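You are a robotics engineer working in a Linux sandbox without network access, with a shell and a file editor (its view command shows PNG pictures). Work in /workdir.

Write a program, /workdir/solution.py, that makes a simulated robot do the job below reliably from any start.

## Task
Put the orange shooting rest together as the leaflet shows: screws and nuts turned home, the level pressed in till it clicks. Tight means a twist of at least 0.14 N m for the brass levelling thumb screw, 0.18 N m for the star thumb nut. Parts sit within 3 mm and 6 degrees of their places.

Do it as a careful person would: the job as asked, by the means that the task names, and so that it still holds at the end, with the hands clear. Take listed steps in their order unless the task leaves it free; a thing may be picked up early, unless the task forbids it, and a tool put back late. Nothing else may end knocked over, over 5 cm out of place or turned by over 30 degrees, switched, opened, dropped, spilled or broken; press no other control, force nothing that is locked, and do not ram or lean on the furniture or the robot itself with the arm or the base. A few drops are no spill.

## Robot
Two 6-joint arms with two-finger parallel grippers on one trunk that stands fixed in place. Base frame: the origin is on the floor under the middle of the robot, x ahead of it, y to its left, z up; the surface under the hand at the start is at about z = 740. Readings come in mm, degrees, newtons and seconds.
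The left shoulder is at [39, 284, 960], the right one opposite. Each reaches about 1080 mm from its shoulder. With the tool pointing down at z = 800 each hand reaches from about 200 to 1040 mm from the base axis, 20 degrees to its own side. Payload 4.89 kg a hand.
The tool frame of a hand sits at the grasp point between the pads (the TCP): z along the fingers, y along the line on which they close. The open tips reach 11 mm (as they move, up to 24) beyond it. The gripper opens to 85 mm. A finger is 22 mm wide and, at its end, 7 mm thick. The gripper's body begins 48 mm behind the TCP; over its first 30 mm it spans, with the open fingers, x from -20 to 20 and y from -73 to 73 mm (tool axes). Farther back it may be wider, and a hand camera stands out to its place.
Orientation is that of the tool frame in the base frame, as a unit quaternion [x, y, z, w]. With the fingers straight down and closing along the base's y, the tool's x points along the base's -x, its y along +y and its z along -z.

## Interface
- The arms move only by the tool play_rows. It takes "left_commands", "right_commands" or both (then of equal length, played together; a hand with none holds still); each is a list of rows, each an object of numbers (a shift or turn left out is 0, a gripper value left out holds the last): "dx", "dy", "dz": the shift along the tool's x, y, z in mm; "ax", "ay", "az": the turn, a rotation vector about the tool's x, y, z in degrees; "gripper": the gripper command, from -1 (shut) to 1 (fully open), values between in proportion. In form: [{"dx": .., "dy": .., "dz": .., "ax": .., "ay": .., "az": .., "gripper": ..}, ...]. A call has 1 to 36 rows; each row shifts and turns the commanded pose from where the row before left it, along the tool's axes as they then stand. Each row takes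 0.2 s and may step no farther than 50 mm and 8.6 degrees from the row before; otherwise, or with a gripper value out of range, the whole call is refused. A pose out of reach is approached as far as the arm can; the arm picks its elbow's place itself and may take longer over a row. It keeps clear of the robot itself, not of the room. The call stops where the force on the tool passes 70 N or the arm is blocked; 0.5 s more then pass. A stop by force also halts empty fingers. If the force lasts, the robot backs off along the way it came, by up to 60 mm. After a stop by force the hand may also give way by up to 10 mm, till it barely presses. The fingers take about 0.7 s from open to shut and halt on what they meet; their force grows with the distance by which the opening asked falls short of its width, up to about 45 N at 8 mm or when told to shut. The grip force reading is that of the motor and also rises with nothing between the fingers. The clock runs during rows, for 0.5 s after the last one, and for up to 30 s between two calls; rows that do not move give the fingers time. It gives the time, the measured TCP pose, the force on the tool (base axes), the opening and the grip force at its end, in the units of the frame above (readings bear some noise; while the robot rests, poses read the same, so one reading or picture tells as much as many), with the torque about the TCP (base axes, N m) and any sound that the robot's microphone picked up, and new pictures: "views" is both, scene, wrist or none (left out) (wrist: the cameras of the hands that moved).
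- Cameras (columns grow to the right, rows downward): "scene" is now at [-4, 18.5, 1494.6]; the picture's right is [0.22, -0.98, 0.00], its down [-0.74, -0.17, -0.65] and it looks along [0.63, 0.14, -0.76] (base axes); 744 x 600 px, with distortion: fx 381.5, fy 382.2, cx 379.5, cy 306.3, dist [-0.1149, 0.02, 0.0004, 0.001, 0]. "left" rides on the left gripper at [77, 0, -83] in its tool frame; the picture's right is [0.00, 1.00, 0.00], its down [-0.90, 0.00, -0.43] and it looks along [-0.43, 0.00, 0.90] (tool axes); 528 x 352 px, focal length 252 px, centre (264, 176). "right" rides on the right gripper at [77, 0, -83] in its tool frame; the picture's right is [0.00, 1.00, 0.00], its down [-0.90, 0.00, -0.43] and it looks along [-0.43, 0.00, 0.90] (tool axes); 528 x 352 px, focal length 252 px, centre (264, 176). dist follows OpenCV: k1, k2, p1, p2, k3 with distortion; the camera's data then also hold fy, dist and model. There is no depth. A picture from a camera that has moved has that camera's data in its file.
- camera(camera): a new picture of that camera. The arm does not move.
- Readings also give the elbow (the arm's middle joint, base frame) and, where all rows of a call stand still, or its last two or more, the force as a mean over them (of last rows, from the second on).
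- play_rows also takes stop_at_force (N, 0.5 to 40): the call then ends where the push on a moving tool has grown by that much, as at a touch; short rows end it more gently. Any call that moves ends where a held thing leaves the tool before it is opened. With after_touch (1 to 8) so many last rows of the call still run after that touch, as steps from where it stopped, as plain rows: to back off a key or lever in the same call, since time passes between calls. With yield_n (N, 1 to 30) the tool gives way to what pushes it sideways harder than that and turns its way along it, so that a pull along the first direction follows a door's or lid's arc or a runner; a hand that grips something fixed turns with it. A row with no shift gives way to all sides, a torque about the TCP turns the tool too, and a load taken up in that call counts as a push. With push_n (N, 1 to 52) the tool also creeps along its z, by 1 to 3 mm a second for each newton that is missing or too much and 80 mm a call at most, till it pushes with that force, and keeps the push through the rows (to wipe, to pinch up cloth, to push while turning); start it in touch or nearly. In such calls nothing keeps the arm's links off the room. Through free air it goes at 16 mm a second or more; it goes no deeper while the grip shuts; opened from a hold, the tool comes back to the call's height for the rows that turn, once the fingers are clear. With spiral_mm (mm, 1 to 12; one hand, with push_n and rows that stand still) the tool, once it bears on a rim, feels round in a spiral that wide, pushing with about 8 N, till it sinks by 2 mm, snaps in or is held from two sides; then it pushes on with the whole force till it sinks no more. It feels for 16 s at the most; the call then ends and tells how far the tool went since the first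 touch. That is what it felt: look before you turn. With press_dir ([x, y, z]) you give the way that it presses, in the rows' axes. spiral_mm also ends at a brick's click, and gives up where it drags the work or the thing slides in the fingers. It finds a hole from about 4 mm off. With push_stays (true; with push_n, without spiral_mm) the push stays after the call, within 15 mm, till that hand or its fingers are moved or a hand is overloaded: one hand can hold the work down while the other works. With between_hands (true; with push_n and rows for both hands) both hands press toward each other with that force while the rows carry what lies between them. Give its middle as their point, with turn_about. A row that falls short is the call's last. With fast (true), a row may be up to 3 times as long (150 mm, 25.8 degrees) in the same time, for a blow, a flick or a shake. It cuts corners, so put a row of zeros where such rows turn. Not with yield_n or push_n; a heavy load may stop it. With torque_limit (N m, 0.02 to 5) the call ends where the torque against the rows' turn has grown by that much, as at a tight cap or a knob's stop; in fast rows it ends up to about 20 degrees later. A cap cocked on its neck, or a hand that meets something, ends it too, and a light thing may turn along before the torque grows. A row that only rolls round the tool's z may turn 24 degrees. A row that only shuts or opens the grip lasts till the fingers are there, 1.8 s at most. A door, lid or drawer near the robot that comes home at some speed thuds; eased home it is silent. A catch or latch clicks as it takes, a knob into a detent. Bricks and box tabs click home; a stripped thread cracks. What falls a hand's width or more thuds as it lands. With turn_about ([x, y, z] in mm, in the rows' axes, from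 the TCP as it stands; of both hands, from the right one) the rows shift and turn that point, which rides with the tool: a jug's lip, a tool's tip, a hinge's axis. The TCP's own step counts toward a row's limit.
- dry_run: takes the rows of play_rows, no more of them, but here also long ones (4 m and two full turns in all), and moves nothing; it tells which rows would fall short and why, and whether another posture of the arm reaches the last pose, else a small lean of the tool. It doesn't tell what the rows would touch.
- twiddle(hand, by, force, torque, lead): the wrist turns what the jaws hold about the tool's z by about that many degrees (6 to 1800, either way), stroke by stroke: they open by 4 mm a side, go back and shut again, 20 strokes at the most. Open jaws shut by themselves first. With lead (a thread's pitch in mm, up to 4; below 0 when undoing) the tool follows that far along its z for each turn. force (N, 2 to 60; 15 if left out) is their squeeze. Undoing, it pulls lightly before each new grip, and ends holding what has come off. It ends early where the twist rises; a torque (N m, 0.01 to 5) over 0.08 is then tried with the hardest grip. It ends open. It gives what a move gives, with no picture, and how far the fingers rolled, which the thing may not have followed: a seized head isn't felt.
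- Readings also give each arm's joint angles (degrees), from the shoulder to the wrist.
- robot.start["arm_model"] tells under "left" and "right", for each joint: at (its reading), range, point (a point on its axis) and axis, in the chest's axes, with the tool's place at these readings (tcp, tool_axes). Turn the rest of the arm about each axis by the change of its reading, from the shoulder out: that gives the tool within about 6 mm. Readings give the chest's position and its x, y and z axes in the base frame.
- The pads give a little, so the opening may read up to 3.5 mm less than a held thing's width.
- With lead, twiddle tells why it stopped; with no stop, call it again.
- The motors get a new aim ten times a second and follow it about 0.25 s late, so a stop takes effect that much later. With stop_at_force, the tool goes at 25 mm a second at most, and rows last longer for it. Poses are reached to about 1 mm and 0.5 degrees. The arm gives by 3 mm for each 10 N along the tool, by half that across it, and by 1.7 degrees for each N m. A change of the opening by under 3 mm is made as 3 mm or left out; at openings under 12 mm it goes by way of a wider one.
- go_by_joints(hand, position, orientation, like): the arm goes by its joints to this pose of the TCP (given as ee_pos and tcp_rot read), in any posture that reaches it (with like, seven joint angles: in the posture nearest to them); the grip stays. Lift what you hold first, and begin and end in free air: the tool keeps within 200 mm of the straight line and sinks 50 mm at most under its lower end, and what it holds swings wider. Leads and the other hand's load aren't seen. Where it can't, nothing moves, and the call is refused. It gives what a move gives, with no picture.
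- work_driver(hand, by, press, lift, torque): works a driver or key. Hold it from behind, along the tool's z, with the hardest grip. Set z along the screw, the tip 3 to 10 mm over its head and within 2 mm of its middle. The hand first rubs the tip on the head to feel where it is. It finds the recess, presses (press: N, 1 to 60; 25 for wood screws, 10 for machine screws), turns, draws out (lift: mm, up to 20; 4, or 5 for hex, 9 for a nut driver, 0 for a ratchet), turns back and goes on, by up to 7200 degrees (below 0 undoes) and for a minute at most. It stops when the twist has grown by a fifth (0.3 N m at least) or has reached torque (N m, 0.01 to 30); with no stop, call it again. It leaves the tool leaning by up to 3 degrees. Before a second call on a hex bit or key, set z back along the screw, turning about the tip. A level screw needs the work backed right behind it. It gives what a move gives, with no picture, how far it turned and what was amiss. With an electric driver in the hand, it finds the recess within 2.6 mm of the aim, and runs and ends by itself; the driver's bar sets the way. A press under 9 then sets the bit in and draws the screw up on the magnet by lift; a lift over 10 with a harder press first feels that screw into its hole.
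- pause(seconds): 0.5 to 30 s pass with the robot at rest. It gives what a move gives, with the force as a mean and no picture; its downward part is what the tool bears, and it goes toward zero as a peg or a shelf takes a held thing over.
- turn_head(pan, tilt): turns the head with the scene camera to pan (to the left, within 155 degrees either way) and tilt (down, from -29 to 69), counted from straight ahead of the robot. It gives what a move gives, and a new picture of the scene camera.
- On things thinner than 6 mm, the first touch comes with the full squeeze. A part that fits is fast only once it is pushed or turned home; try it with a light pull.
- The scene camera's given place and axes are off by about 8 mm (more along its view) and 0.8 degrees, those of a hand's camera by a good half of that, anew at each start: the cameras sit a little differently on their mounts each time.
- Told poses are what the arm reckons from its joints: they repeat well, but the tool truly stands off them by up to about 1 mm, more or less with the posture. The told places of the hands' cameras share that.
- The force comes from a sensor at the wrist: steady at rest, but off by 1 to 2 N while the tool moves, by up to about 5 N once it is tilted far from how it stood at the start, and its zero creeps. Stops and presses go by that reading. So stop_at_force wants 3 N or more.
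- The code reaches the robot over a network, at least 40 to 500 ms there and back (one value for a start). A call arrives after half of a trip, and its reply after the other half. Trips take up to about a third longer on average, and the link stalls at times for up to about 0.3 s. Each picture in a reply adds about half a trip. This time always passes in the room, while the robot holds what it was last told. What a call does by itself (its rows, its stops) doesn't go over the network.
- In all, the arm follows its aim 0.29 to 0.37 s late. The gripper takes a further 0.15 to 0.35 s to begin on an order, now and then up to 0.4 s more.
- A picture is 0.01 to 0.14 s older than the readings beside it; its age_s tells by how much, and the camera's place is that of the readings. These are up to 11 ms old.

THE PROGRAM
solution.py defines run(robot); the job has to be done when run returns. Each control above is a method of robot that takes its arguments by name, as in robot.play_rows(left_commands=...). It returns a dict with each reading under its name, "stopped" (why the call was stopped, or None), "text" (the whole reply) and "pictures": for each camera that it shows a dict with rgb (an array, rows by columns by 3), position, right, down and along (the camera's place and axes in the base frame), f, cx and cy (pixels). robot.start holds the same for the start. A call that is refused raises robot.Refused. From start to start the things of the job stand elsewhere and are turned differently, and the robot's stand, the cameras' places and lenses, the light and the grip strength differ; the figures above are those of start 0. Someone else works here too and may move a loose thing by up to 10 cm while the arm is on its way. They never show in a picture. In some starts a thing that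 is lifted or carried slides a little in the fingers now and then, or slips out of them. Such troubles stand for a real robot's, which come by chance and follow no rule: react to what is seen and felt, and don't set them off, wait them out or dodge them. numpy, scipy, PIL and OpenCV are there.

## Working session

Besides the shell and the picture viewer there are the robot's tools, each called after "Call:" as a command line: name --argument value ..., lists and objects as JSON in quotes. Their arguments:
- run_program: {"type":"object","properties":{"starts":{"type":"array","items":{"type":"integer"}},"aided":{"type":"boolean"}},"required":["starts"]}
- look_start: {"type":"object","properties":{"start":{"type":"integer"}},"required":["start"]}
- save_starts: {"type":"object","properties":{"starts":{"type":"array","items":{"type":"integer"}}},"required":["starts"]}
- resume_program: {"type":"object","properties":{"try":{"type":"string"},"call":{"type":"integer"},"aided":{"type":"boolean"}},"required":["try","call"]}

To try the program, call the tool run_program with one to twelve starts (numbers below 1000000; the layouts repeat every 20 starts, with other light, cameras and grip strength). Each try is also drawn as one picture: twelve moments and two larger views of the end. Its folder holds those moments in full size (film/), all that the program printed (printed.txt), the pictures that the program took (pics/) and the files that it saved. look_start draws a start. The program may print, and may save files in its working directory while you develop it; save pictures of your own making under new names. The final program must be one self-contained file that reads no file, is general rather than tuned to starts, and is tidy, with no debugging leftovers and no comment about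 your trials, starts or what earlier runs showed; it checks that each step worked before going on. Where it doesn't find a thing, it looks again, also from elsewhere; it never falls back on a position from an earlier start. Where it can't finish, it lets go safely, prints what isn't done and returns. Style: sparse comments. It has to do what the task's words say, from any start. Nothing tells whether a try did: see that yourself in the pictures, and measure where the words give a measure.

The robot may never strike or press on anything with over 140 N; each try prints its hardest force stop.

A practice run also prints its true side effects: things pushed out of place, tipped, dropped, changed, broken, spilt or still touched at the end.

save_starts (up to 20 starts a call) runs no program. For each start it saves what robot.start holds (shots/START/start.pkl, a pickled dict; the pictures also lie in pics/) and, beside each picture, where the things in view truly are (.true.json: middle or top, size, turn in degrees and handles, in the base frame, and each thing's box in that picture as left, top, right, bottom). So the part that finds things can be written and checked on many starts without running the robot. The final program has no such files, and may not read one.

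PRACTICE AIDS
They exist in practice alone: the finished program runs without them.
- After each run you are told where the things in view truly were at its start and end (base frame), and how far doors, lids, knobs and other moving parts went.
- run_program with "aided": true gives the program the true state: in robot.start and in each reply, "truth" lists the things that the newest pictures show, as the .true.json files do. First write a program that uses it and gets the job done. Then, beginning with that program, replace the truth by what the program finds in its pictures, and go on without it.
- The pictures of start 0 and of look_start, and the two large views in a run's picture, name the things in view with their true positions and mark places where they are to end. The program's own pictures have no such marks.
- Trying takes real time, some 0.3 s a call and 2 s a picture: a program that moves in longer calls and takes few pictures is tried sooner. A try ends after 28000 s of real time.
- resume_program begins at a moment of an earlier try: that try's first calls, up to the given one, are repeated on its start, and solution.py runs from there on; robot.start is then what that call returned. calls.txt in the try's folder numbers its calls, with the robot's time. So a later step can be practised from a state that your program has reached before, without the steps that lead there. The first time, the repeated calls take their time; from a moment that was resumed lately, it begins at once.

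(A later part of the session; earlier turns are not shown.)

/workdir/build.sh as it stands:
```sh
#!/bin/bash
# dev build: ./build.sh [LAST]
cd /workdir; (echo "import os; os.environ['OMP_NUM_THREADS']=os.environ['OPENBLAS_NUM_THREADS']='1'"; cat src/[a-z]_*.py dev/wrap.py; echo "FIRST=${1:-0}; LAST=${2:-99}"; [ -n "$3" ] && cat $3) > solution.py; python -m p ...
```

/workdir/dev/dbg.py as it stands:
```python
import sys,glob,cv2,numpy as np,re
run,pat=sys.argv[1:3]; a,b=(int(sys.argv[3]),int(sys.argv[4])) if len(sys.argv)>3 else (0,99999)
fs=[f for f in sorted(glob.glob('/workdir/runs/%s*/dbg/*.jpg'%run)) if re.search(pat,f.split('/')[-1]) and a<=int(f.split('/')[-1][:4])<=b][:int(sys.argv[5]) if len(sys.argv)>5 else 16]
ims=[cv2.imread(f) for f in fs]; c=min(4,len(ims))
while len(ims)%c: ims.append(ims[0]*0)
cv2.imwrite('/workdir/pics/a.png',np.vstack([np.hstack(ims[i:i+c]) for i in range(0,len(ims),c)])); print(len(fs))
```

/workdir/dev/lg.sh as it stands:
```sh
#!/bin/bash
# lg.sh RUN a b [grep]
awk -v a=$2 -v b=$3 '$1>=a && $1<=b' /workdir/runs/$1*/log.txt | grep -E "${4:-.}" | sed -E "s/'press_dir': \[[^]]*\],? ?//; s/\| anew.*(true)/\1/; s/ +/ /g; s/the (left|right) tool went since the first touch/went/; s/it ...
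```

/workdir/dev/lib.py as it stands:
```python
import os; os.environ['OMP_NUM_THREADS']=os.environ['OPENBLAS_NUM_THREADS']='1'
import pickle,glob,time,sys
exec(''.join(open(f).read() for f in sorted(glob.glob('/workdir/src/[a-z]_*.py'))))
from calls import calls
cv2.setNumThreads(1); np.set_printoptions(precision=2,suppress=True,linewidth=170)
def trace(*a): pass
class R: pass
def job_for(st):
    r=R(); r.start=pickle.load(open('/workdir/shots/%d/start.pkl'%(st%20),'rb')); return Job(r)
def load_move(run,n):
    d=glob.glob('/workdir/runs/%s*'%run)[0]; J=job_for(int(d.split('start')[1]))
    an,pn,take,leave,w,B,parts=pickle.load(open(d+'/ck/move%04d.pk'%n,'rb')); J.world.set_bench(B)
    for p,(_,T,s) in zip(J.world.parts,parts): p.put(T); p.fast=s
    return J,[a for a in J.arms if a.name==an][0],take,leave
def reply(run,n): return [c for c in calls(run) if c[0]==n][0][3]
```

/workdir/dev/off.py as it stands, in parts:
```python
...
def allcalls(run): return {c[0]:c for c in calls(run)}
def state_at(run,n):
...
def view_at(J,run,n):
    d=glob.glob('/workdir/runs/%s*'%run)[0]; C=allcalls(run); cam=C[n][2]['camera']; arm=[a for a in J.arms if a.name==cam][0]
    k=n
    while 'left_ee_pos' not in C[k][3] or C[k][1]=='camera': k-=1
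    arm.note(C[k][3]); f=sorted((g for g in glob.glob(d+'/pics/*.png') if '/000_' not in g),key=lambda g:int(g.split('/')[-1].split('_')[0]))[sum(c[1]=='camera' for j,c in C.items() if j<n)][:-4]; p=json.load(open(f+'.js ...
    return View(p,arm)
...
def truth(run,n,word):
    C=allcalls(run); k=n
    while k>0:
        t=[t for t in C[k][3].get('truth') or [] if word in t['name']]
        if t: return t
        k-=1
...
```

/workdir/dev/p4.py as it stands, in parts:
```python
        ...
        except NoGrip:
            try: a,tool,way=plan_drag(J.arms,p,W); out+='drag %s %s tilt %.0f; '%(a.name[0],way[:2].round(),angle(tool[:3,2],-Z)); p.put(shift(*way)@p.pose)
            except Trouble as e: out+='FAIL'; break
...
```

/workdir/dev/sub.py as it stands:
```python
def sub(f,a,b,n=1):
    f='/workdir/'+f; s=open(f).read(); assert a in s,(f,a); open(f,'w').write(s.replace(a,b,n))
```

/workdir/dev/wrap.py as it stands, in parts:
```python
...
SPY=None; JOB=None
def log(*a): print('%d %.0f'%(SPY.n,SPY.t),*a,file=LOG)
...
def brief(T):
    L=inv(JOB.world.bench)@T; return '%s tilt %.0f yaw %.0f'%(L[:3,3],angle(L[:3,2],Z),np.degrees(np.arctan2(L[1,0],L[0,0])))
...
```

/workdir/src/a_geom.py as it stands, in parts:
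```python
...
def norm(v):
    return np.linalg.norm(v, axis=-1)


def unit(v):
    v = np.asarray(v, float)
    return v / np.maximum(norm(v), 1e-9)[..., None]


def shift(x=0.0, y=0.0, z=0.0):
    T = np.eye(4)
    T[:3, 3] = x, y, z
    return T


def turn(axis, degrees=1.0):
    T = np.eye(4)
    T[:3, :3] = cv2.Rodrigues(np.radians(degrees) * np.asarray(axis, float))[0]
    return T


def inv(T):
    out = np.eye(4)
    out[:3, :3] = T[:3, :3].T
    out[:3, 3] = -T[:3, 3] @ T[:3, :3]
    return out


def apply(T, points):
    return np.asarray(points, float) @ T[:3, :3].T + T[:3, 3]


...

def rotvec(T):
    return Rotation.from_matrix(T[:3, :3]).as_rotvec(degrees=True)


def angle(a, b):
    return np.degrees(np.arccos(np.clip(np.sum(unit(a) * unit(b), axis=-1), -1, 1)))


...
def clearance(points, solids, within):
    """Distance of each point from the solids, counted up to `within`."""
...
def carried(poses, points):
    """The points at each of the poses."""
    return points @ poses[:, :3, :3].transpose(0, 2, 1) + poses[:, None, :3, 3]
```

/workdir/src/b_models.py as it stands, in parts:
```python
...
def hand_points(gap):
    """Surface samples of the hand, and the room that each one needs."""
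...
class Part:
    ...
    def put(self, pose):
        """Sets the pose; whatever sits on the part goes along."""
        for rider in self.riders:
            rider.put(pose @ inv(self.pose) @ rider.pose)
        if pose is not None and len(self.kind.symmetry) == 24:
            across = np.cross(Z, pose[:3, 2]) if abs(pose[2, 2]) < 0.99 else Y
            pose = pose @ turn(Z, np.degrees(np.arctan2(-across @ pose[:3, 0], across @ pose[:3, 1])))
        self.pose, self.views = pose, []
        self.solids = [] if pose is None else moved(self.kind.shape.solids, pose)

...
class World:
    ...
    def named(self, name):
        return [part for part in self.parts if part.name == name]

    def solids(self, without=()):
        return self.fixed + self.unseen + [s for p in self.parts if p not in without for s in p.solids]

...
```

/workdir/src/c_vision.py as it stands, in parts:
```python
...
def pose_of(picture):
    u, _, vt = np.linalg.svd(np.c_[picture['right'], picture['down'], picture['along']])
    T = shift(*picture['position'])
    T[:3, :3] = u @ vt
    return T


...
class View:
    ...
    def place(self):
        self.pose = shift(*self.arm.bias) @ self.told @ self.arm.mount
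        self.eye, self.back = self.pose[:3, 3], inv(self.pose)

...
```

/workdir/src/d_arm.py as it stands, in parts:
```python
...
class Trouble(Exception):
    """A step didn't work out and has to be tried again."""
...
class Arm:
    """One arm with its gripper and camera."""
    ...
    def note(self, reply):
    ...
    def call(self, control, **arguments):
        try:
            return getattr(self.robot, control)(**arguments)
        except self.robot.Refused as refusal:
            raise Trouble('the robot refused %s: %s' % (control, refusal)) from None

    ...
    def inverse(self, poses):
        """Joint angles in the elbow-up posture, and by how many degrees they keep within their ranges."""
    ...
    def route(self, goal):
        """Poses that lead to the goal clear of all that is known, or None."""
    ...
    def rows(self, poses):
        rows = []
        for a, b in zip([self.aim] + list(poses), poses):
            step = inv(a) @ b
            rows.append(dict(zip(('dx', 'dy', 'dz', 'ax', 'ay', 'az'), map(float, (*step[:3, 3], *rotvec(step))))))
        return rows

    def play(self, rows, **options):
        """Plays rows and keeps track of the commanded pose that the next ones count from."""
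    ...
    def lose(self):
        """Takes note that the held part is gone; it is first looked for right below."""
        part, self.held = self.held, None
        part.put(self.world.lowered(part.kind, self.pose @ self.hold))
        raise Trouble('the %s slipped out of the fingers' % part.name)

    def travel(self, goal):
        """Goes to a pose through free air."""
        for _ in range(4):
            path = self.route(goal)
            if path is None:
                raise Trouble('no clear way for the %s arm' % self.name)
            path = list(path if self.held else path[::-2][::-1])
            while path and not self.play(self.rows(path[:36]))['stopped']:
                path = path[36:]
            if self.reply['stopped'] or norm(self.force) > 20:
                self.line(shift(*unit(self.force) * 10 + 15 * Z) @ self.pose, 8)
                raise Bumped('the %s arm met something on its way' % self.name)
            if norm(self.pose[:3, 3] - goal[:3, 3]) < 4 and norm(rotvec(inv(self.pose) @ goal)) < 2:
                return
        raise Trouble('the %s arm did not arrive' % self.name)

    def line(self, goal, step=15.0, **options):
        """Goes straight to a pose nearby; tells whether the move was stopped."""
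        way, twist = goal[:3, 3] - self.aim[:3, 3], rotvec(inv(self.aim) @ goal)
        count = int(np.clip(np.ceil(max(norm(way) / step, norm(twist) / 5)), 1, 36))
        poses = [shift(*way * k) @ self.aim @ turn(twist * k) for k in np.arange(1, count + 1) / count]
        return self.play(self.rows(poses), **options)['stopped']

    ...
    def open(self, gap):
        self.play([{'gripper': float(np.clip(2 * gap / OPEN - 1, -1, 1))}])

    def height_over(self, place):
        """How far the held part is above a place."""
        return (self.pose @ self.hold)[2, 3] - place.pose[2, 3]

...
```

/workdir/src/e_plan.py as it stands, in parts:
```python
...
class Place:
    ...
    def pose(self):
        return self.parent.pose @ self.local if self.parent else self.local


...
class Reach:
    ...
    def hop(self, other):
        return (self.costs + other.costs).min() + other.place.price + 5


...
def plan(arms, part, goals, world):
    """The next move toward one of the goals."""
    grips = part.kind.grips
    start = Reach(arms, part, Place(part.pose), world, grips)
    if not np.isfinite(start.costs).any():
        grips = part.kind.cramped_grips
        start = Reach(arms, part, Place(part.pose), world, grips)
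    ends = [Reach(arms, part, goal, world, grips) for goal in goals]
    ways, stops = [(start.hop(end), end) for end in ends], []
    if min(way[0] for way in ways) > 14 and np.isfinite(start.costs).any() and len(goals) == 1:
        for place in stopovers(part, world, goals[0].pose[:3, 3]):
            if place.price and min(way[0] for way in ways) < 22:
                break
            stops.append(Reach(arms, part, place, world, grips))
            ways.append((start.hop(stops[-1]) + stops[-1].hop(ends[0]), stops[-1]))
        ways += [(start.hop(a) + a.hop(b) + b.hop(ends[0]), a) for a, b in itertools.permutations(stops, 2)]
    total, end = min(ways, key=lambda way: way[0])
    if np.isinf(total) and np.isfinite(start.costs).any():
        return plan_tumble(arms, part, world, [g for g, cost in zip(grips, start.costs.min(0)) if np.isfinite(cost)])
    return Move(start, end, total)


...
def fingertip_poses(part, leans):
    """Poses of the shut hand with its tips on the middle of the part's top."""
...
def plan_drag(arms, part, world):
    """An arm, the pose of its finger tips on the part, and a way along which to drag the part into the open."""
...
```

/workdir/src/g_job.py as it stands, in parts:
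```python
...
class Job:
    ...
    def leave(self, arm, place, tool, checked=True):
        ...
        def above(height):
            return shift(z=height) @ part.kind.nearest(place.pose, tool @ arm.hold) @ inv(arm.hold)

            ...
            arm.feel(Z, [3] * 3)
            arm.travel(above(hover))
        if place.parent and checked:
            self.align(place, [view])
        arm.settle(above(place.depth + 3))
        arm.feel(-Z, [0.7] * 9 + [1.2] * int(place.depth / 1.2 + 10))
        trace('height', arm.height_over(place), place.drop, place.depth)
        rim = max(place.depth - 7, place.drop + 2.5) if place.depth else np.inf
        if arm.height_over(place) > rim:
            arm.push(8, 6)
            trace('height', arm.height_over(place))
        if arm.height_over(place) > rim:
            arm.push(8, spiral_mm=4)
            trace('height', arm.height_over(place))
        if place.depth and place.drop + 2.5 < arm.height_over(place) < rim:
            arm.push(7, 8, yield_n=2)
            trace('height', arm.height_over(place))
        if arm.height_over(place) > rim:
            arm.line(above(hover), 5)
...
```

```bash
cd /workdir/dev && python - <<'EOF'
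from sub import sub
sub('src/d_arm.py',"raise Bumped(","raise Trouble(")
EOF
grep -H "neither" ../runs/024_*/log.txt | awk -F: '!s[$1]++' | cut -c1-150; cat > r3.py <<'EOF'
from off import *
J=state_at('024_start52',1060); W=J.world
for p in W.parts:
    if not p.fast and p.pose is not None: print(p.name,apply(inv(W.bench),p.centre))
w=[p for p in W.named('washer') if not p.fast][0]
seat=[s for n,s in J.seats if n=='washer'][0]
for xy in ((28,-97),(10,-127),(0,-60),(-30,-40),(40,0),(50,20),(0,80),(-40,35),(80,-30),(-20,-100),(30,100),(90,0)):
    w.put(W.bench@shift(*xy)); t=time.time()
    try: m=plan(J.arms,w,[seat],W); r='grip %s lean %d total %.0f'%(m.arm.name,m.grip.lean,m.total)
    except NoGrip:
        try: a,tool,way=plan_drag(J.arms,w,W); r='drag %s %s tilt %.0f'%(a.name,way,angle(tool[:3,2],-Z))
        except Trouble as e: r=str(e)
    print(xy,r,'%.1fs'%(time.time()-t))
EOF
python r3.py
```

```text
../runs/024_start41/log.txt:1817 4530 TROUBLE the bag can be neither gripped nor dragged
../runs/024_start43/log.txt:1100 2643 TROUBLE the washer can be neither gripped nor dragged
../runs/024_start47/log.txt:1541 3596 TROUBLE the washer can be neither gripped nor dragged
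../runs/024_start52/log.txt:979 2576 TROUBLE the washer can be neither gripped nor dragged
../runs/024_start56/log.txt:1083 2701 TROUBLE the washer can be neither gripped nor dragged
washer [ -80.15 -384.56   13.23]
washer [ 15.14 -80.41   1.65]
nut [-212.89  230.81    9.36]
nut [-116.65  283.97   22.06]
bag [ -55.36 -226.33   24.77]
pin [ 85.1  345.53  61.83]
(28, -97) the washer can be neither gripped nor dragged 2.1s
(10, -127) drag right [ 30.13 -52.18   0.  ] tilt 15 2.3s
(0, -60) drag left [-86.97 -50.21   0.  ] tilt 57 2.8s
(-30, -40) drag right [-58.2 -15.6   0. ] tilt 45 3.4s
(40, 0) the washer can be neither gripped nor dragged 2.4s
(50, 20) the washer can be neither gripped nor dragged 2.1s
(0, 80) drag left [15.6 58.2  0. ] tilt 45 3.8s
(-40, 35) drag left [-42.61  42.61   0.  ] tilt 45 2.8s
(80, -30) drag right [ 21.74 -12.55   0.  ] tilt 30 3.5s
(-20, -100) drag right [-86.97 -50.21   0.  ] tilt 30 2.6s
(30, 100) the washer can be neither gripped nor dragged 2.2s
(90, 0) the washer can be neither gripped nor dragged 1.9s
```

```bash
cd /workdir/dev && cat > r4.py <<'EOF'
from off import *
J=state_at('024_start52',1060); world=W=J.world; arms=J.arms
part=[p for p in W.named('washer') if not p.fast][0]
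names={id(s):q.name for q in W.parts for s in q.solids}; names.update({id(s):'fix%d'%i for i,s in enumerate(W.fixed)})
print(W.bench[:3,3],rotvec(W.bench),[(p.name,apply(inv(W.bench),p.centre).round()) for p in W.parts if p.fast])
for xy in ((28,-97),(30,100),(90,0),(50,20)):
    part.put(W.bench@shift(*xy)); solids=W.solids([part])
    tools = fingertip_poses(part, (0, 15, 30, 45, 57)); hand, needs = hand_points(0); n0=len(tools)
    tools = tools[(clearance(carried(shift(z=3) @ tools, hand), part.solids, 6) - needs).min(1) > 0]; n1=len(tools)
    room=arms[1].room(tools,0,solids,3); print(xy,n0,n1,(room>1).sum(),np.sort(room)[-5:])
    for i in np.argsort(-room)[:4]:
        print('   ',angle(tools[i,:3,2],-Z).round(),tools[i,:3,2],[a.inverse(tools[i:i+1])[1] for a in arms],sorted((round(arms[1].room(tools[i:i+1],0,[s],5)[0],1),names[id(s)]) for s in solids)[:2])
EOF
python r4.py
```

```text
[724.82  18.81 752.75] [-0.   -0.   -0.09] [('base', array([11.,  1., 19.])), ('holders', array([-60., 211.,  19.])), ('screw', array([-126.,    2.,   37.])), ('screw', array([ 62., 109.,  37.])), ('screw', array([  61., -108.,   36.])), ('level', array([-76.,   2.,  48.])), ('ring', array([-0.,  1., 57.])), ('wheel', array([-1.,  4., 66.])), ('column', array([-1.,  1., 72.])), ('cradle', array([  3.,   1., 117.])), ('jaw', array([ -1., -58., 133.])), ('jaw', array([ -2.,  60., 132.]))]
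(28, -97) 408 408 0 [-3.16 -3.06 -3.06 -2.35 -1.22]
    57.0 [ 0.81  0.22 -0.54] [array([25.66]), array([-8.02])] [(np.float64(-1.2), 'base'), (np.float64(2.7), 'washer')]
    57.0 [ 0.    0.84 -0.54] [array([-16.]), array([11.01])] [(np.float64(-2.4), 'screw'), (np.float64(-1.5), 'base')]
    45.0 [ 0.    0.71 -0.71] [array([-16.]), array([23.04])] [(np.float64(-3.1), 'base'), (np.float64(-2.8), 'screw')]
    45.0 [ 0.    0.71 -0.71] [array([-16.]), array([23.04])] [(np.float64(-3.1), 'base'), (np.float64(-2.8), 'screw')]
(30, 100) 408 408 0 [-3.75 -3.25 -3.25 -3.23 -0.73]
    57.0 [ 0.59 -0.59 -0.54] [array([6.37]), array([11.04])] [(np.float64(-0.7), 'base'), (np.float64(3.0), 'fix2')]
    57.0 [-0.   -0.84 -0.54] [array([11.23]), array([-16.])] [(np.float64(-3.2), 'screw'), (np.float64(-2.0), 'base')]
    57.0 [ 0.59 -0.59 -0.54] [array([6.55]), array([-5.36])] [(np.float64(-3.2), 'base'), (np.float64(2.5), 'fix2')]
    57.0 [ 0.59 -0.59 -0.54] [array([6.55]), array([11.05])] [(np.float64(-3.2), 'base'), (np.float64(2.5), 'fix2')]
(90, 0) 408 408 0 [-2.14 -1.98 -0.98  0.69  0.74]
    45.0 [-0.18  0.68 -0.71] [array([-16.]), array([23.28])] [(np.float64(0.7), 'cradle'), (np.float64(0.8), 'cradle')]
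    45.0 [-0.18  0.68 -0.71] [array([-16.]), array([23.3])] [(np.float64(0.7), 'fix11'), (np.float64(3.0), 'fix2')]
    45.0 [-0.18  0.68 -0.71] [array([-16.]), array([23.3])] [(np.float64(-1.0), 'cradle'), (np.float64(0.7), 'fix11')]
    30.0 [-0.25  0.43 -0.87] [array([-16.]), array([21.16])] [(np.float64(-2.0), 'cradle'), (np.float64(-2.0), 'cradle')]
(50, 20) 408 408 0 [-3.33 -3.33 -2.85 -2.85 -2.63]
    30.0 [-0.35  0.35 -0.87] [array([-16.]), array([18.72])] [(np.float64(-2.6), 'base'), (np.float64(-2.6), 'cradle')]
    45.0 [-0.18 -0.68 -0.71] [array([23.8]), array([-16.])] [(np.float64(-2.9), 'base'), (np.float64(-2.1), 'jaw')]
    45.0 [-0.18 -0.68 -0.71] [array([23.8]), array([-16.])] [(np.float64(-2.9), 'base'), (np.float64(-2.1), 'jaw')]
    30.0 [-0.43 -0.25 -0.87] [array([17.31]), array([-16.])] [(np.float64(-3.3), 'wheel'), (np.float64(1.3), 'cradle')]
```

```bash
cd /workdir/dev && python - <<'EOF'
from sub import sub
sub('src/e_plan.py',"""    tools = fingertip_poses(part, (0, 15, 30, 45, 57))
""","""    tools = fingertip_poses(part, (0, 15, 30, 45, 57))
    tools = np.vstack([tools, [shift(*-7 * unit(T[:2, 2])) @ T for T in tools]])
""")
EOF
python r3.py | tail -12
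```

```text
(28, -97) drag right [-86.97 -50.21   0.  ] tilt 45 3.8s
(10, -127) drag right [ 30.13 -52.18   0.  ] tilt 15 3.0s
(0, -60) drag left [-86.97 -50.21   0.  ] tilt 57 3.8s
(-30, -40) drag right [-58.2 -15.6   0. ] tilt 45 4.3s
(40, 0) the washer can be neither gripped nor dragged 3.1s
(50, 20) the washer can be neither gripped nor dragged 3.0s
(0, 80) drag left [15.6 58.2  0. ] tilt 45 5.2s
(-40, 35) drag left [-42.61  42.61   0.  ] tilt 45 3.6s
(80, -30) drag right [ 21.74 -12.55   0.  ] tilt 30 3.9s
(-20, -100) drag right [-86.97 -50.21   0.  ] tilt 30 3.3s
(30, 100) drag left [-30.13  52.18   0.  ] tilt 45 3.3s
(90, 0) drag right [ 12.55 -21.74   0.  ] tilt 45 5.2s
```

```bash
cd /workdir && W=170 dev/lg.sh 024_start43 2090 2500 "MOVE|TROUBLE|drag|DROP|guide.*q |push_n|SEATED" | head -50
```

```text
2099 4442 DROP nut [-231.4 -26.2 155.3] tilt 0 yaw -81
2100 4444 TROUBLE the nut slipped out of the fingers
2107 4455 guide [ 2.6 -0.8 0. ] [-0. 0. 0.6] q 0.07
2111 4463 MOVE nut left w 28 lean 0 tilt 1>1 from [-231.6 -26.6 -11.9] tilt 1 yaw -34 to [ -3.3 66. 144.7] tilt 1 yaw -84 
2129 4519 TROUBLE the nut slipped out of the fingers
2136 4540 guide [4.1 1.9 0.1] [-0. -0. -0.5] q 0.18
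2152 4587 MOVE nut left w 28 lean 90 tilt 20>45 from [ 37. 163.8 8.2] tilt 73 yaw 92 to [-230.8 129.2 -6.9] tilt 45 yaw -135 
2177 4638 MOVE nut left w 28 lean 60 tilt 26>46 from [-225.8 132.7 1.2] tilt 86 yaw -101 to [-223.9 136. -10.1] tilt 15 yaw -45 
2199 4682 MOVE nut left w 28 lean 60 tilt 25>46 from [-224.9 132.6 -4.9] tilt 72 yaw 163 to [-223.9 136. -10.1] tilt 15 yaw -45 
2212 4712 TROUBLE the nut slipped out of the fingers
2220 4728 guide [2.4 4.7 0.1] [-0. 0. 0.1] q -0.01
2234 4759 MOVE nut left w 28 lean -90 tilt 13>60 from [-196.3 242.1 3. ] tilt 91 yaw -3 to [-240. 249.2 -8.4] tilt 30 yaw 90 
2245 4781 TROUBLE the nut slipped out of the fingers
2252 4791 guide [2.8 4.7 0.1] [ 0. 0. -0.1] q -0.00
2256 4806 MOVE nut left w 14 lean -90 tilt 3>45 from [-200.2 236.4 2.3] tilt 87 yaw 176 to [-224.7 260. -6.9] tilt 45 yaw -180 
2278 4854 MOVE nut left w 28 lean -75 tilt 15>61 from [-228.1 262.7 -3.8] tilt 72 yaw -61 to [-236. 256.1 -10.1] tilt 15 yaw 45 
2303 4901 drag nut left [-6.5 24.3 0. ] 0.0
2308 4918 . play l 8 {'push_n': 6, } [433. 350.8 798.2] F [ 0.2 -1. 4.1] gap 0.0 
2314 4926 MOVE nut left w 28 lean -60 tilt 16>45 from [-237. 258.2 -6.4] tilt 69 yaw -125 to [-234.4 280. -10.1] tilt 15 yaw -180 
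2338 4974 drag nut left [-6.5 24.3 0. ] 0.0
2343 4991 . play l 8 {'push_n': 6, } [435.9 373.3 798.7] F [ 0.6 -1.4 4.8] gap 0.0 
2349 4998 MOVE nut left w 28 lean -75 tilt 6>60 from [-232.3 283.8 -6.2] tilt 70 yaw -133 to [-240. 305.6 -10.1] tilt 15 yaw -90 
2372 5049 drag nut left [ 0. 25.1 0. ] 0.0
2379 5068 . play l 8 {'push_n': 6, } [435.6 400.1 796.8] F [-0.2 -2. 1.3] gap 0.0 
2385 5076 MOVE nut left w 28 lean 45 tilt 47>31 from [-238.8 311. 2.7] tilt 92 yaw 72 to [-240. 334.4 -10.1] tilt 15 yaw 0 
2404 5116 TROUBLE the nut could not be brought to its place
2412 5132 guide [2.5 4.5 0.1] [-0. 0. 0.1] q -0.01
2416 5145 drag nut left [-17.8 -17.8 0. ] 15.0
2422 5161 . play l 8 {'push_n': 6, } [412.3 386.5 797.5] F [-0.4 -1.9 1.2] gap 0.0 
2428 5170 MOVE nut right w 28 lean -45 tilt 44>30 from [-232.4 318. 2.5] tilt 89 yaw 132 to [-236. 296.1 -10.1] tilt 15 yaw 135 
2456 5240 drag nut left [-6.5 24.3 0. ] 15.0
2467 5265 MOVE nut left w 28 lean 30 tilt 61>16 from [-239.4 301.5 2.7] tilt 91 yaw 125 to [-240. 314.4 -10.1] tilt 15 yaw 0 
2491 5312 drag nut left [ 0. 25.1 0. ] 0.0
2497 5329 . play l 8 {'push_n': 6, } [435.4 410.5 796.5] F [-0.1 -1.3 0.6] gap 0.0 
```

```bash
cd /workdir/dev && python - <<'EOF'
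from off import *
for run in ('024_start43','024_start56','024_start41','024_start47','024_start44','024_start52'):
    last=None; C=allcalls(run); out=[]
    for n,c in C.items():
        t=[t for t in c[3].get('truth') or [] if 'tripod' in t['name'] or 'base' in t['name']]
        if t:
            t=min(t,key=lambda t:abs(t['centre'][1])); v=np.r_[t['centre'],t['yaw']]
            if last is None or abs(v-last).max()>3.5: out.append((n,v.tolist(),t['tilt'])); last=v
    print(run,out[:9])
EOF
```

```text
024_start43 []
024_start56 [(2, [743.0, 120.0, 788.0, -90.0], 0), (1840, [753.0, 134.0, 788.0, -94.0], 0)]
024_start41 []
024_start47 []
024_start44 [(28, [793.0, -30.0, 788.0, -90.0], 0)]
024_start52 [(28, [693.0, 20.0, 788.0, -90.0], 0)]
```

```bash
cd /workdir && W=210 dev/lg.sh 024_start56 1680 1860 "MOVE|TROUBLE|drag|DROP|guide|push_n|SEATED|still|SLID|height|STOP|reach" | head -48; python dev/dbg.py 024_start43 guide 1600 2420 8
```

```text
1686 4416 guide [ 0. 0. -0.] [ 0. -0. -0.1] q 0.71
1690 4424 MOVE pin left w 18 lean 60 tilt 26>58 from [-317.3 140.7 -7.6] tilt 86 yaw -1 to [ 75.4 -0. 121.9] tilt 2 yaw 0 
1693 4430 reach pin q 0.57 [ 0.1 -0.6 -0.3] true d[ 0.2 -0.4 -0.1] tilt 87/86 yaw -93
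1706 4456 still pin q 0.10 [-0.4 0.9 -0.3] [-0.1 -0.1 0.2] true d[-0.3 0. 1.3] tilt 3/2 yaw -165
1706 4456 SLID? pin q 0.33 [0.6 0.7 0.4] [ -0.1 -12.2 0.1] true d[ 4.8 -3.1 0.4] tilt 3/10 yaw -165
1709 4460 still pin q 0.39 [-0. -0.1 0. ] [ 0.2 -0.2 -0.2] true d[ 5.6 -2.5 -0.6] tilt 15/2 yaw -148
1709 4460 guide [ 2.3 -0.1 -0.3] [-0. 0. -0.2] 
1709 4460 guide [ 2.9 -0.9 -2. ] [ 0.5 -0. 0.5] 
1713 4466 . play l 34 {'stop_at_force': 4.0} [844.6 119.1 978.4] F [0.4 1.4 3.4] gap 17.2 STOP8 touch
1713 4466 height 19.3 0 19
1714 4468 . play l 6 {'push_n': 8, } [843.8 119.4 974.7] F [-1.9 2.4 2.3] gap 17.2 
1714 4468 height 15.5
1715 4481 . play l 2 {'push_n': 8, 'spiral_mm': 4} [844.4 125.3 920.6] F [0.1 3.3 4. ] gap 17.2 went: [0.0, 6.0, -38.3] | STOP2 sank
1715 4481 height -37.2
1740 4525 guide [-2.1 -0.6 -0. ] [ 0. -0. 0.3] q 0.65
1740 4525 TROUBLE the pin can be neither gripped nor dragged
1746 4535 guide [0.3 0.5 0.1] [-0. 0. -0.3] q 0.51
1767 4567 TROUBLE the pin can be neither gripped nor dragged
1773 4576 guide [ 1.7 -1.9 -0. ] [0. 0. 0.1] q 0.38
1779 4588 TROUBLE the pin can be neither gripped nor dragged
1785 4601 guide [ 3. 5.3 -0.1] [-0. 0. -0.4] q -0.23
1791 4613 TROUBLE the pin can be neither gripped nor dragged
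1797 4626 guide [ 4.9 7.6 -0.2] [-0. 0. -0.5] q -0.21
1803 4638 TROUBLE the pin can be neither gripped nor dragged
1809 4651 guide [ 6.6 14.8 -0.3] [-0. 0. -3.4] q -0.21
1815 4663 TROUBLE the pin can be neither gripped nor dragged
1821 4676 guide [ 8.7 10.7 -0.3] [-0. 0. -3.9] q -0.16
8
```

View /workdir/pics/a.png

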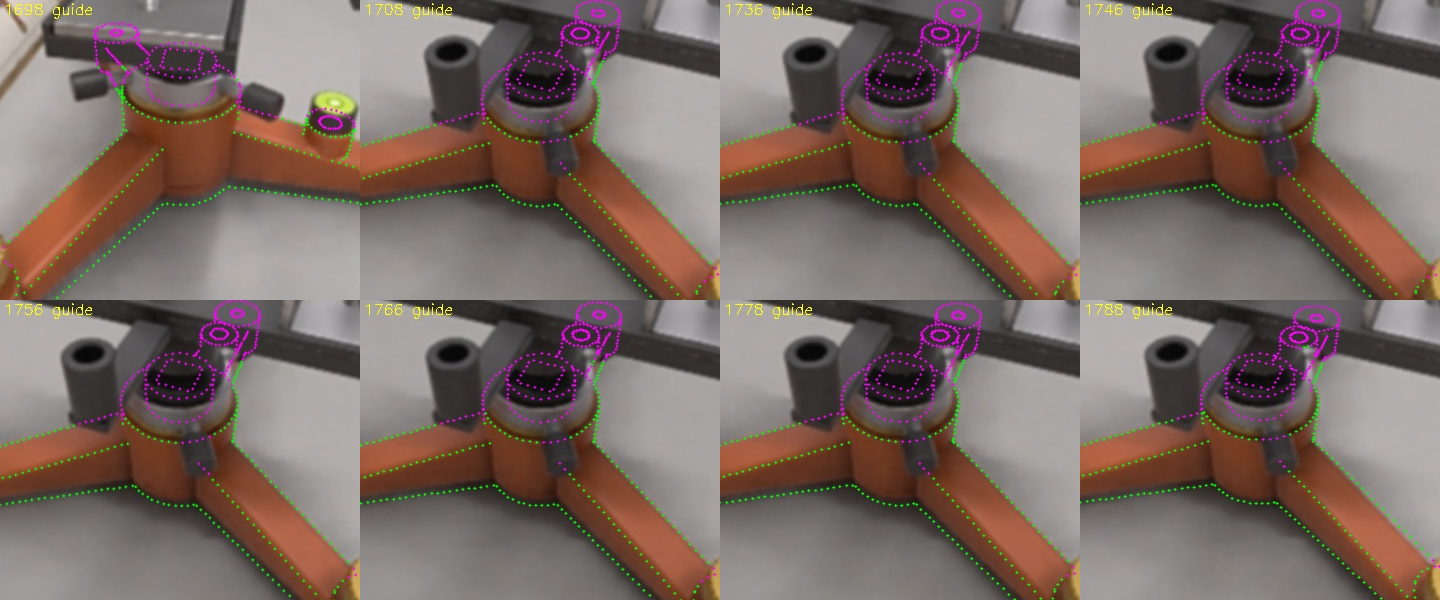

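```bash
cd /workdir/dev && python - <<'EOF'
from off import *
C=allcalls('024_start56'); J=state_at('024_start56',1740); B=inv(J.world.bench)
for n in range(1716,1800):
    _,name,k,r,s=C[n]
    if name=='play_rows':
        h=list(k)[0].split('_')[0]
        F=np.array(r[h+'_wrist_force'])
        if norm(F)>4: print(n,h,len(k[h+'_commands']),apply(B,r[h+'_ee_pos']).round(),F)
print(truth('024_start56',1800,'stop pin'),J.world.bench[:3,3])
EOF
cd ..; for d in runs/021_* runs/023_*; do awk '/MOVE/{p=$4} / height /{h[p]=$4} /SEATED|turned/{if(p in h){print p,h[p]; delete h[p]}}' $d/log.txt; done | sort -k1,1 -k2,2n | awk '{if($1!=p){if(p)print p,lo,hi; lo=$2;p=$1} hi=$2} END{print p,lo,hi}'; python dev/dbg.py 024_start56 "still|slid" 1706 1709 4
```

```text
1716 left 1 [ 69.   6. 168.] [0.  2.8 3. ]
1717 left 6 [ 69.   5. 169.] [-0.4  5.   2.7]
1747 left 7 [ 53. -57. 192.] [-3.4  9.5 22.6]
1748 left 1 [ 52. -56. 192.] [-4.2 13.1 27.8]
1749 left 1 [ 54. -56. 191.] [-0.8 18.3 31.1]
1750 left 1 [ 55. -56. 190.] [-0.7 20.  35.9]
1751 left 3 [ 64. -65. 183.] [-2.5 14.2 29.1]
[{'name': 'red tipped stop pin', 'centre': [913.0, 62.0, 750.0], 'size': [18.0, 18.0, 83.0], 'yaw': 170.0, 'tilt': 81, 'foot_top_z': [731.0, 769.0]}] [775.78 119.42 752.54]
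bag -0.5 1.3
column 0.6 7.1
cradle -0.7 17.6
jaw -3.1 3.1
level 0.5 3.5
nut 3.1 7.3
pin -3.5 0.4
ring 1.3 7.5
screw -4.0 12.0
washer -0.9 2.9
wheel -0.4 1.3
3
```

View /workdir/pics/a.png

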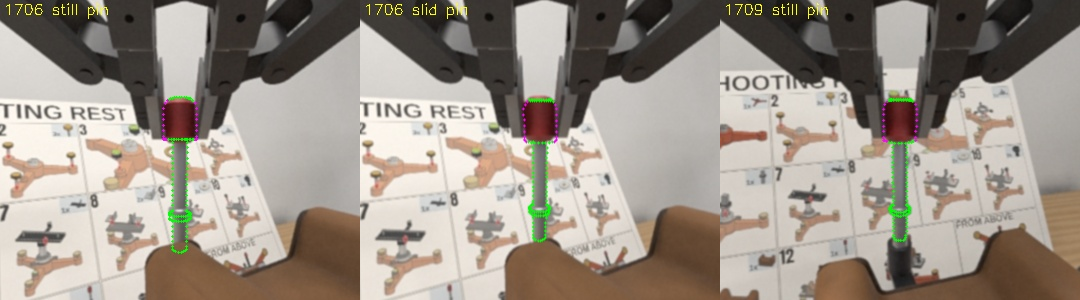

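```bash
cd /workdir/dev && python - <<'EOF'
from off import *
run='024_start56'; C=allcalls(run); J=state_at(run,1746); W=J.world; B=inv(W.bench)
for p in W.parts[7:]:
    if p.pose is not None: print(p.name,p.fast,apply(B,p.centre).round(),end='; ')
print()
for t in C[1746][3].get('truth') or truth(run,1746,''): print(t['name'][-12:],apply(B,t['centre']).round(),t['tilt'],end='; ')
print()
arm=J.arms[0]; names={id(s):q.name for q in W.parts for s in q.solids}; names.update({id(s):'fix%d'%i for i,s in enumerate(W.fixed)})
for n in (1745,1747,1748,1750):
    while C[n][1]=='camera': n-=1
    arm.note(C[n][3]); print(n,arm.joints,arm.gap,arm.pose[:3,2],sorted((round(arm.room(arm.pose[None],arm.gap,[s],40)[0],1),names[id(s)]) for s in W.solids())[:3], 'aim-pose',C[n][4][0][0][:3,3]-arm.pose[:3,3])
v=view_at(J,run,1752 if C[1752][1]=='camera' else 1753); cv2.imwrite('/workdir/pics/a.png',(255*v.image[::-1,::-1,::-1]**2).clip(0,255).astype(np.uint8))
EOF
```

```text
wheel True [ 0.  3. 66.]; column True [ 0. -1. 73.]; cradle True [  5.  -0. 116.]; jaw True [  0. -64. 128.]; jaw True [ -1.  64. 132.]; washer True [  10. -127.    3.]; washer True [ -0.  72. 130.]; nut True [ -0. -75. 146.]; nut True [ -1.  72. 151.]; bag True [ -0.   1. 148.]; pin False [-261.  140.   -3.]; 
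 thrust ring [ 0.  2. 57.] 180; height wheel [ 0. -9. 66.] 0; quare column [-1.  2. 70.] 0; k bag cradle [ 27.  -1. 116.] 0; eel side jaw [ -6. -63. 139.] 0; nylon washer [  10. -125.    0.] 0; eel side jaw [  6.  67. 139.] 0; nylon washer [  6.  69. 130.] 0; her sand bag [ -1.   2. 153.] 0;  thumb screw [  61. -107.   24.] 0;  thumb screw [ 63. 110.  24.] 0;  thumb screw [-126.    3.   24.] 0; spirit level [-76.   2.  45.] 0; ar thumb nut [  6.  70. 148.] 0; ar thumb nut [ -7. -66. 145.] 0;  tripod base [-32.   2.  35.] 0; 
1745 [ 24.9  31.1  97.3 151.9 111.5  40.4] 85.2 [ 0.49  0.18 -0.85] [(np.float64(34.1), 'cradle'), (np.float64(34.1), 'cradle'), (np.float64(37.1), 'jaw')] aim-pose [ 65.37 107.22  20.43]
1747 [17.3 55.7 36.2 91.3 95.2 77.3] 85.6 [ 0.02  0.09 -1.  ] [(np.float64(3.9), 'bag'), (np.float64(23.2), 'bag'), (np.float64(24.4), 'nut')] aim-pose [-144.98   18.21  -30.49]
1748 [17.3 55.5 36.9 92.  95.  77.2] 86.0 [ 0.02  0.08 -1.  ] [(np.float64(2.9), 'bag'), (np.float64(22.1), 'bag'), (np.float64(23.3), 'nut')] aim-pose [ 0.96 -3.65 -7.57]
1750 [17.3 55.6 36.9 92.6 95.2 76.9] 86.8 [ 0.03  0.09 -1.  ] [(np.float64(1.8), 'bag'), (np.float64(21.0), 'bag'), (np.float64(22.2), 'nut')] aim-pose [-0.67 -3.44 -6.78]
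```

```bash
cd /workdir/dev && W=200 ./lg.sh 024_start56 1716 1768 "study|TROUB|square|guide|SEAT" | head -14; python - <<'EOF'
from off import *
run='024_start56'; C=allcalls(run); J=state_at(run,1746); W=J.world; B=inv(W.bench)
arm=J.arms[0]; names={id(s):q.name for q in W.parts for s in q.solids}; names.update({id(s):'fix%d'%i for i,s in enumerate(W.fixed)})
aim=C[1747][4][0][0]
for row in C[1747][2]['left_commands']:
    aim=aim@shift(row['dx'],row['dy'],row['dz'])@turn([row['ax'],row['ay'],row['az']])
    print(apply(B,aim[:3,3]).round(),sorted((float(round(arm.room(aim[None],85,[s],40)[0],1)),names[id(s)]) for s in W.solids())[:3])
EOF
```

```text
1724 4495 study pin kept -169 -0.49 [86.8 1.6 86.2] tilt 3 yaw 0 true d[ 5.3 18.4 120.3] tilt 87/3 yaw 154
1734 4510 study pin kept 65 0.18 [104.6 16.1 1.7] tilt 86 yaw -84 true d[ 2.4 -1.2 -3. ] tilt 87/86 yaw 154
1740 4525 guide [-2.1 -0.6 -0. ] [ 0. -0. 0.3] q 0.65
1740 4525 TROUBLE the pin can be neither gripped nor dragged
1746 4535 guide [0.3 0.5 0.1] [-0. 0. -0.3] q 0.51
1755 4549 study pin kept -18 -0.09 [ 97.8 15. -19.4] tilt 68 yaw -120 true d[-58.6 38.9 -1. ] tilt 81/68 yaw 170
1765 4566 study pin kept 108 0.30 [138.6 -16.7 -6.3] tilt 83 yaw -95 true d[ 1.5 -0.7 1.1] tilt 81/83 yaw 170
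1767 4567 study pin kept 160 0.29 [138.4 -16.6 -6.9] tilt 83 yaw -95 true d[ 1.6 -0.6 0.7] tilt 81/83 yaw 170
1767 4567 TROUBLE the pin can be neither gripped nor dragged
[-75. -45. 179.] [(26.5, 'jaw'), (31.0, 'nut'), (32.8, 'bag')]
[-44. -54. 178.] [(11.9, 'nut'), (21.8, 'nut'), (26.1, 'bag')]
[-16. -60. 177.] [(5.6, 'bag'), (7.4, 'bag'), (9.7, 'nut')]
[  8. -63. 177.] [(-4.8, 'bag'), (1.1, 'bag'), (13.6, 'jaw')]
[ 28. -65. 177.] [(-8.7, 'bag'), (2.3, 'bag'), (13.0, 'jaw')]
[ 43. -64. 179.] [(-8.9, 'bag'), (5.3, 'bag'), (13.3, 'nut')]
[ 54. -61. 180.] [(-8.6, 'bag'), (9.5, 'bag'), (14.2, 'nut')]
```

```bash
cd /workdir/dev && python - <<'EOF'
from sub import sub
sub('src/b_models.py','''        for rider in self.riders:
            rider.put(pose @ inv(self.pose) @ rider.pose)
        if pose is not None and len(self.kind.symmetry) == 24:
            across = np.cross(Z, pose[:3, 2]) if abs(pose[2, 2]) < 0.99 else Y
            pose = pose @ turn(Z, np.degrees(np.arctan2(-across @ pose[:3, 0], across @ pose[:3, 1])))
''','''        if pose is not None:
            pose = rigid(pose)
            if len(self.kind.symmetry) == 24:
                across = np.cross(Z, pose[:3, 2]) if abs(pose[2, 2]) < 0.99 else Y
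                pose = pose @ turn(Z, np.degrees(np.arctan2(-across @ pose[:3, 0], across @ pose[:3, 1])))
        for rider in self.riders:
            rider.put(pose @ inv(self.pose) @ rider.pose)
''')
sub('src/a_geom.py','''def rotvec(T):''','''def rigid(T):
    """The pose with its axes made exactly square and of unit length."""
    u, _, vt = np.linalg.svd(T[:3, :3])
    out = shift(*T[:3, 3])
    out[:3, :3] = u @ vt
    return out


def rotvec(T):''')
sub('src/c_vision.py','''    u, _, vt = np.linalg.svd(np.c_[picture['right'], picture['down'], picture['along']])
    T = shift(*picture['position'])
    T[:3, :3] = u @ vt
    return T
''','''    return rigid(np.transpose([picture[key] for key in ('right', 'down', 'along', 'position')]))
''')
sub('src/g_job.py','''        if arm.height_over(place) > rim:
            arm.line(above(hover), 5)
''','''        if place.depth and not -7 < arm.height_over(place) <= rim:
            arm.line(shift(z=hover - arm.height_over(place)) @ arm.pose, 5)
''')
sub('src/e_plan.py','''    ways, stops = [(start.hop(end), end) for end in ends], []
''','''    if not any(np.isfinite(end.costs).any() for end in ends):
        raise Trouble('there is no room for the %s where it has to go' % part.name)
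    ways, stops = [(start.hop(end), end) for end in ends], []
''')
EOF
cd /workdir;  grep -h -B12 "height -4.0\|height -3.5\|height -3.1" runs/021_*/log.txt runs/023_*/log.txt | grep -E "MOVE|height|still" | cut -c1-150 | tail -12
```

```text
411 1396 height -3.1 0 20
627 2118 MOVE pin left w 18 lean 15 tilt 15>15 from [ 85.1 345.5   5.6] tilt 0 yaw 0 to [ 75.1  -3.7 125.3] tilt 0 yaw -3 
640 2144 still pin q 0.44 [0.2 1.  0.2] [ 1.  -0.1 -0.3] 
644 2150 height 17.2 0 19
645 2152 height 16.5
646 2166 height -3.5
101 369 MOVE screw left w 30 lean 45 tilt 45>45 from [-92.6 224.7  15.4] tilt 90 yaw -151 to [  63.4 -107.4    1.2] tilt 0 yaw 0 
117 405 still screw q 0.55 [1.1 0.2 0.8] [ 0. -0.  0.] 
120 412 still screw q 0.82 [-0.3 -0.4 -0.2] [-0.  -0.3 -0. ] 
123 417 height 22.4 7.5 25
124 419 height 22.3
125 428 height -4.0
```

```bash
cd /workdir && cat > dev/x3.py <<'EOF'
def TEST(job):
    W=job.world; rng=np.random.default_rng(int(abs(job.robot.start['pictures']['scene']['position'][0])*1000)%100000); dropped=set()
    travel=Arm.travel
    def dropping(self,goal):
        p=self.held
        if SPY.t>5000: raise SystemError('time')
        if p and id(p) not in dropped:
            dropped.add(id(p)); path=self.route(goal)
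            if path is not None and rng.random()<0.4:
                path=list(path[:max(1,int(len(path)*rng.uniform(0,1)**1.5))])
                while path: self.play(self.rows(path[:36])); path=path[36:]
                log('DROP',p.name,brief(self.pose@self.hold)); self.open(self.grip.opening); self.lose()
        return travel(self,goal)
    Arm.travel=dropping
EOF
./build.sh 0 99 dev/x3.py && cd dev && timeout 500 python p3.py 4 2>&1 | tail -5 | cut -c1-400
```

```text
built
4 {scr l w30 l45 t45>45 | axial 0} {scr l w30 l45 t29>45 | axial 0} {scr l w11 l0 t0>18 lay | scr l w30 l30 t42>30 | axial 0} lev:lt1>0 rin:lt0>0 whe:lt0>0 col:lt15>15 cra:rt0>0 jaw:lt0>0 jaw:rt19>0 was:rt15>15 was:rt0>0 nut:lt1>0 nut:rt0>0 bag:rt0>0 pin:lt30>30 26s worst 7
```

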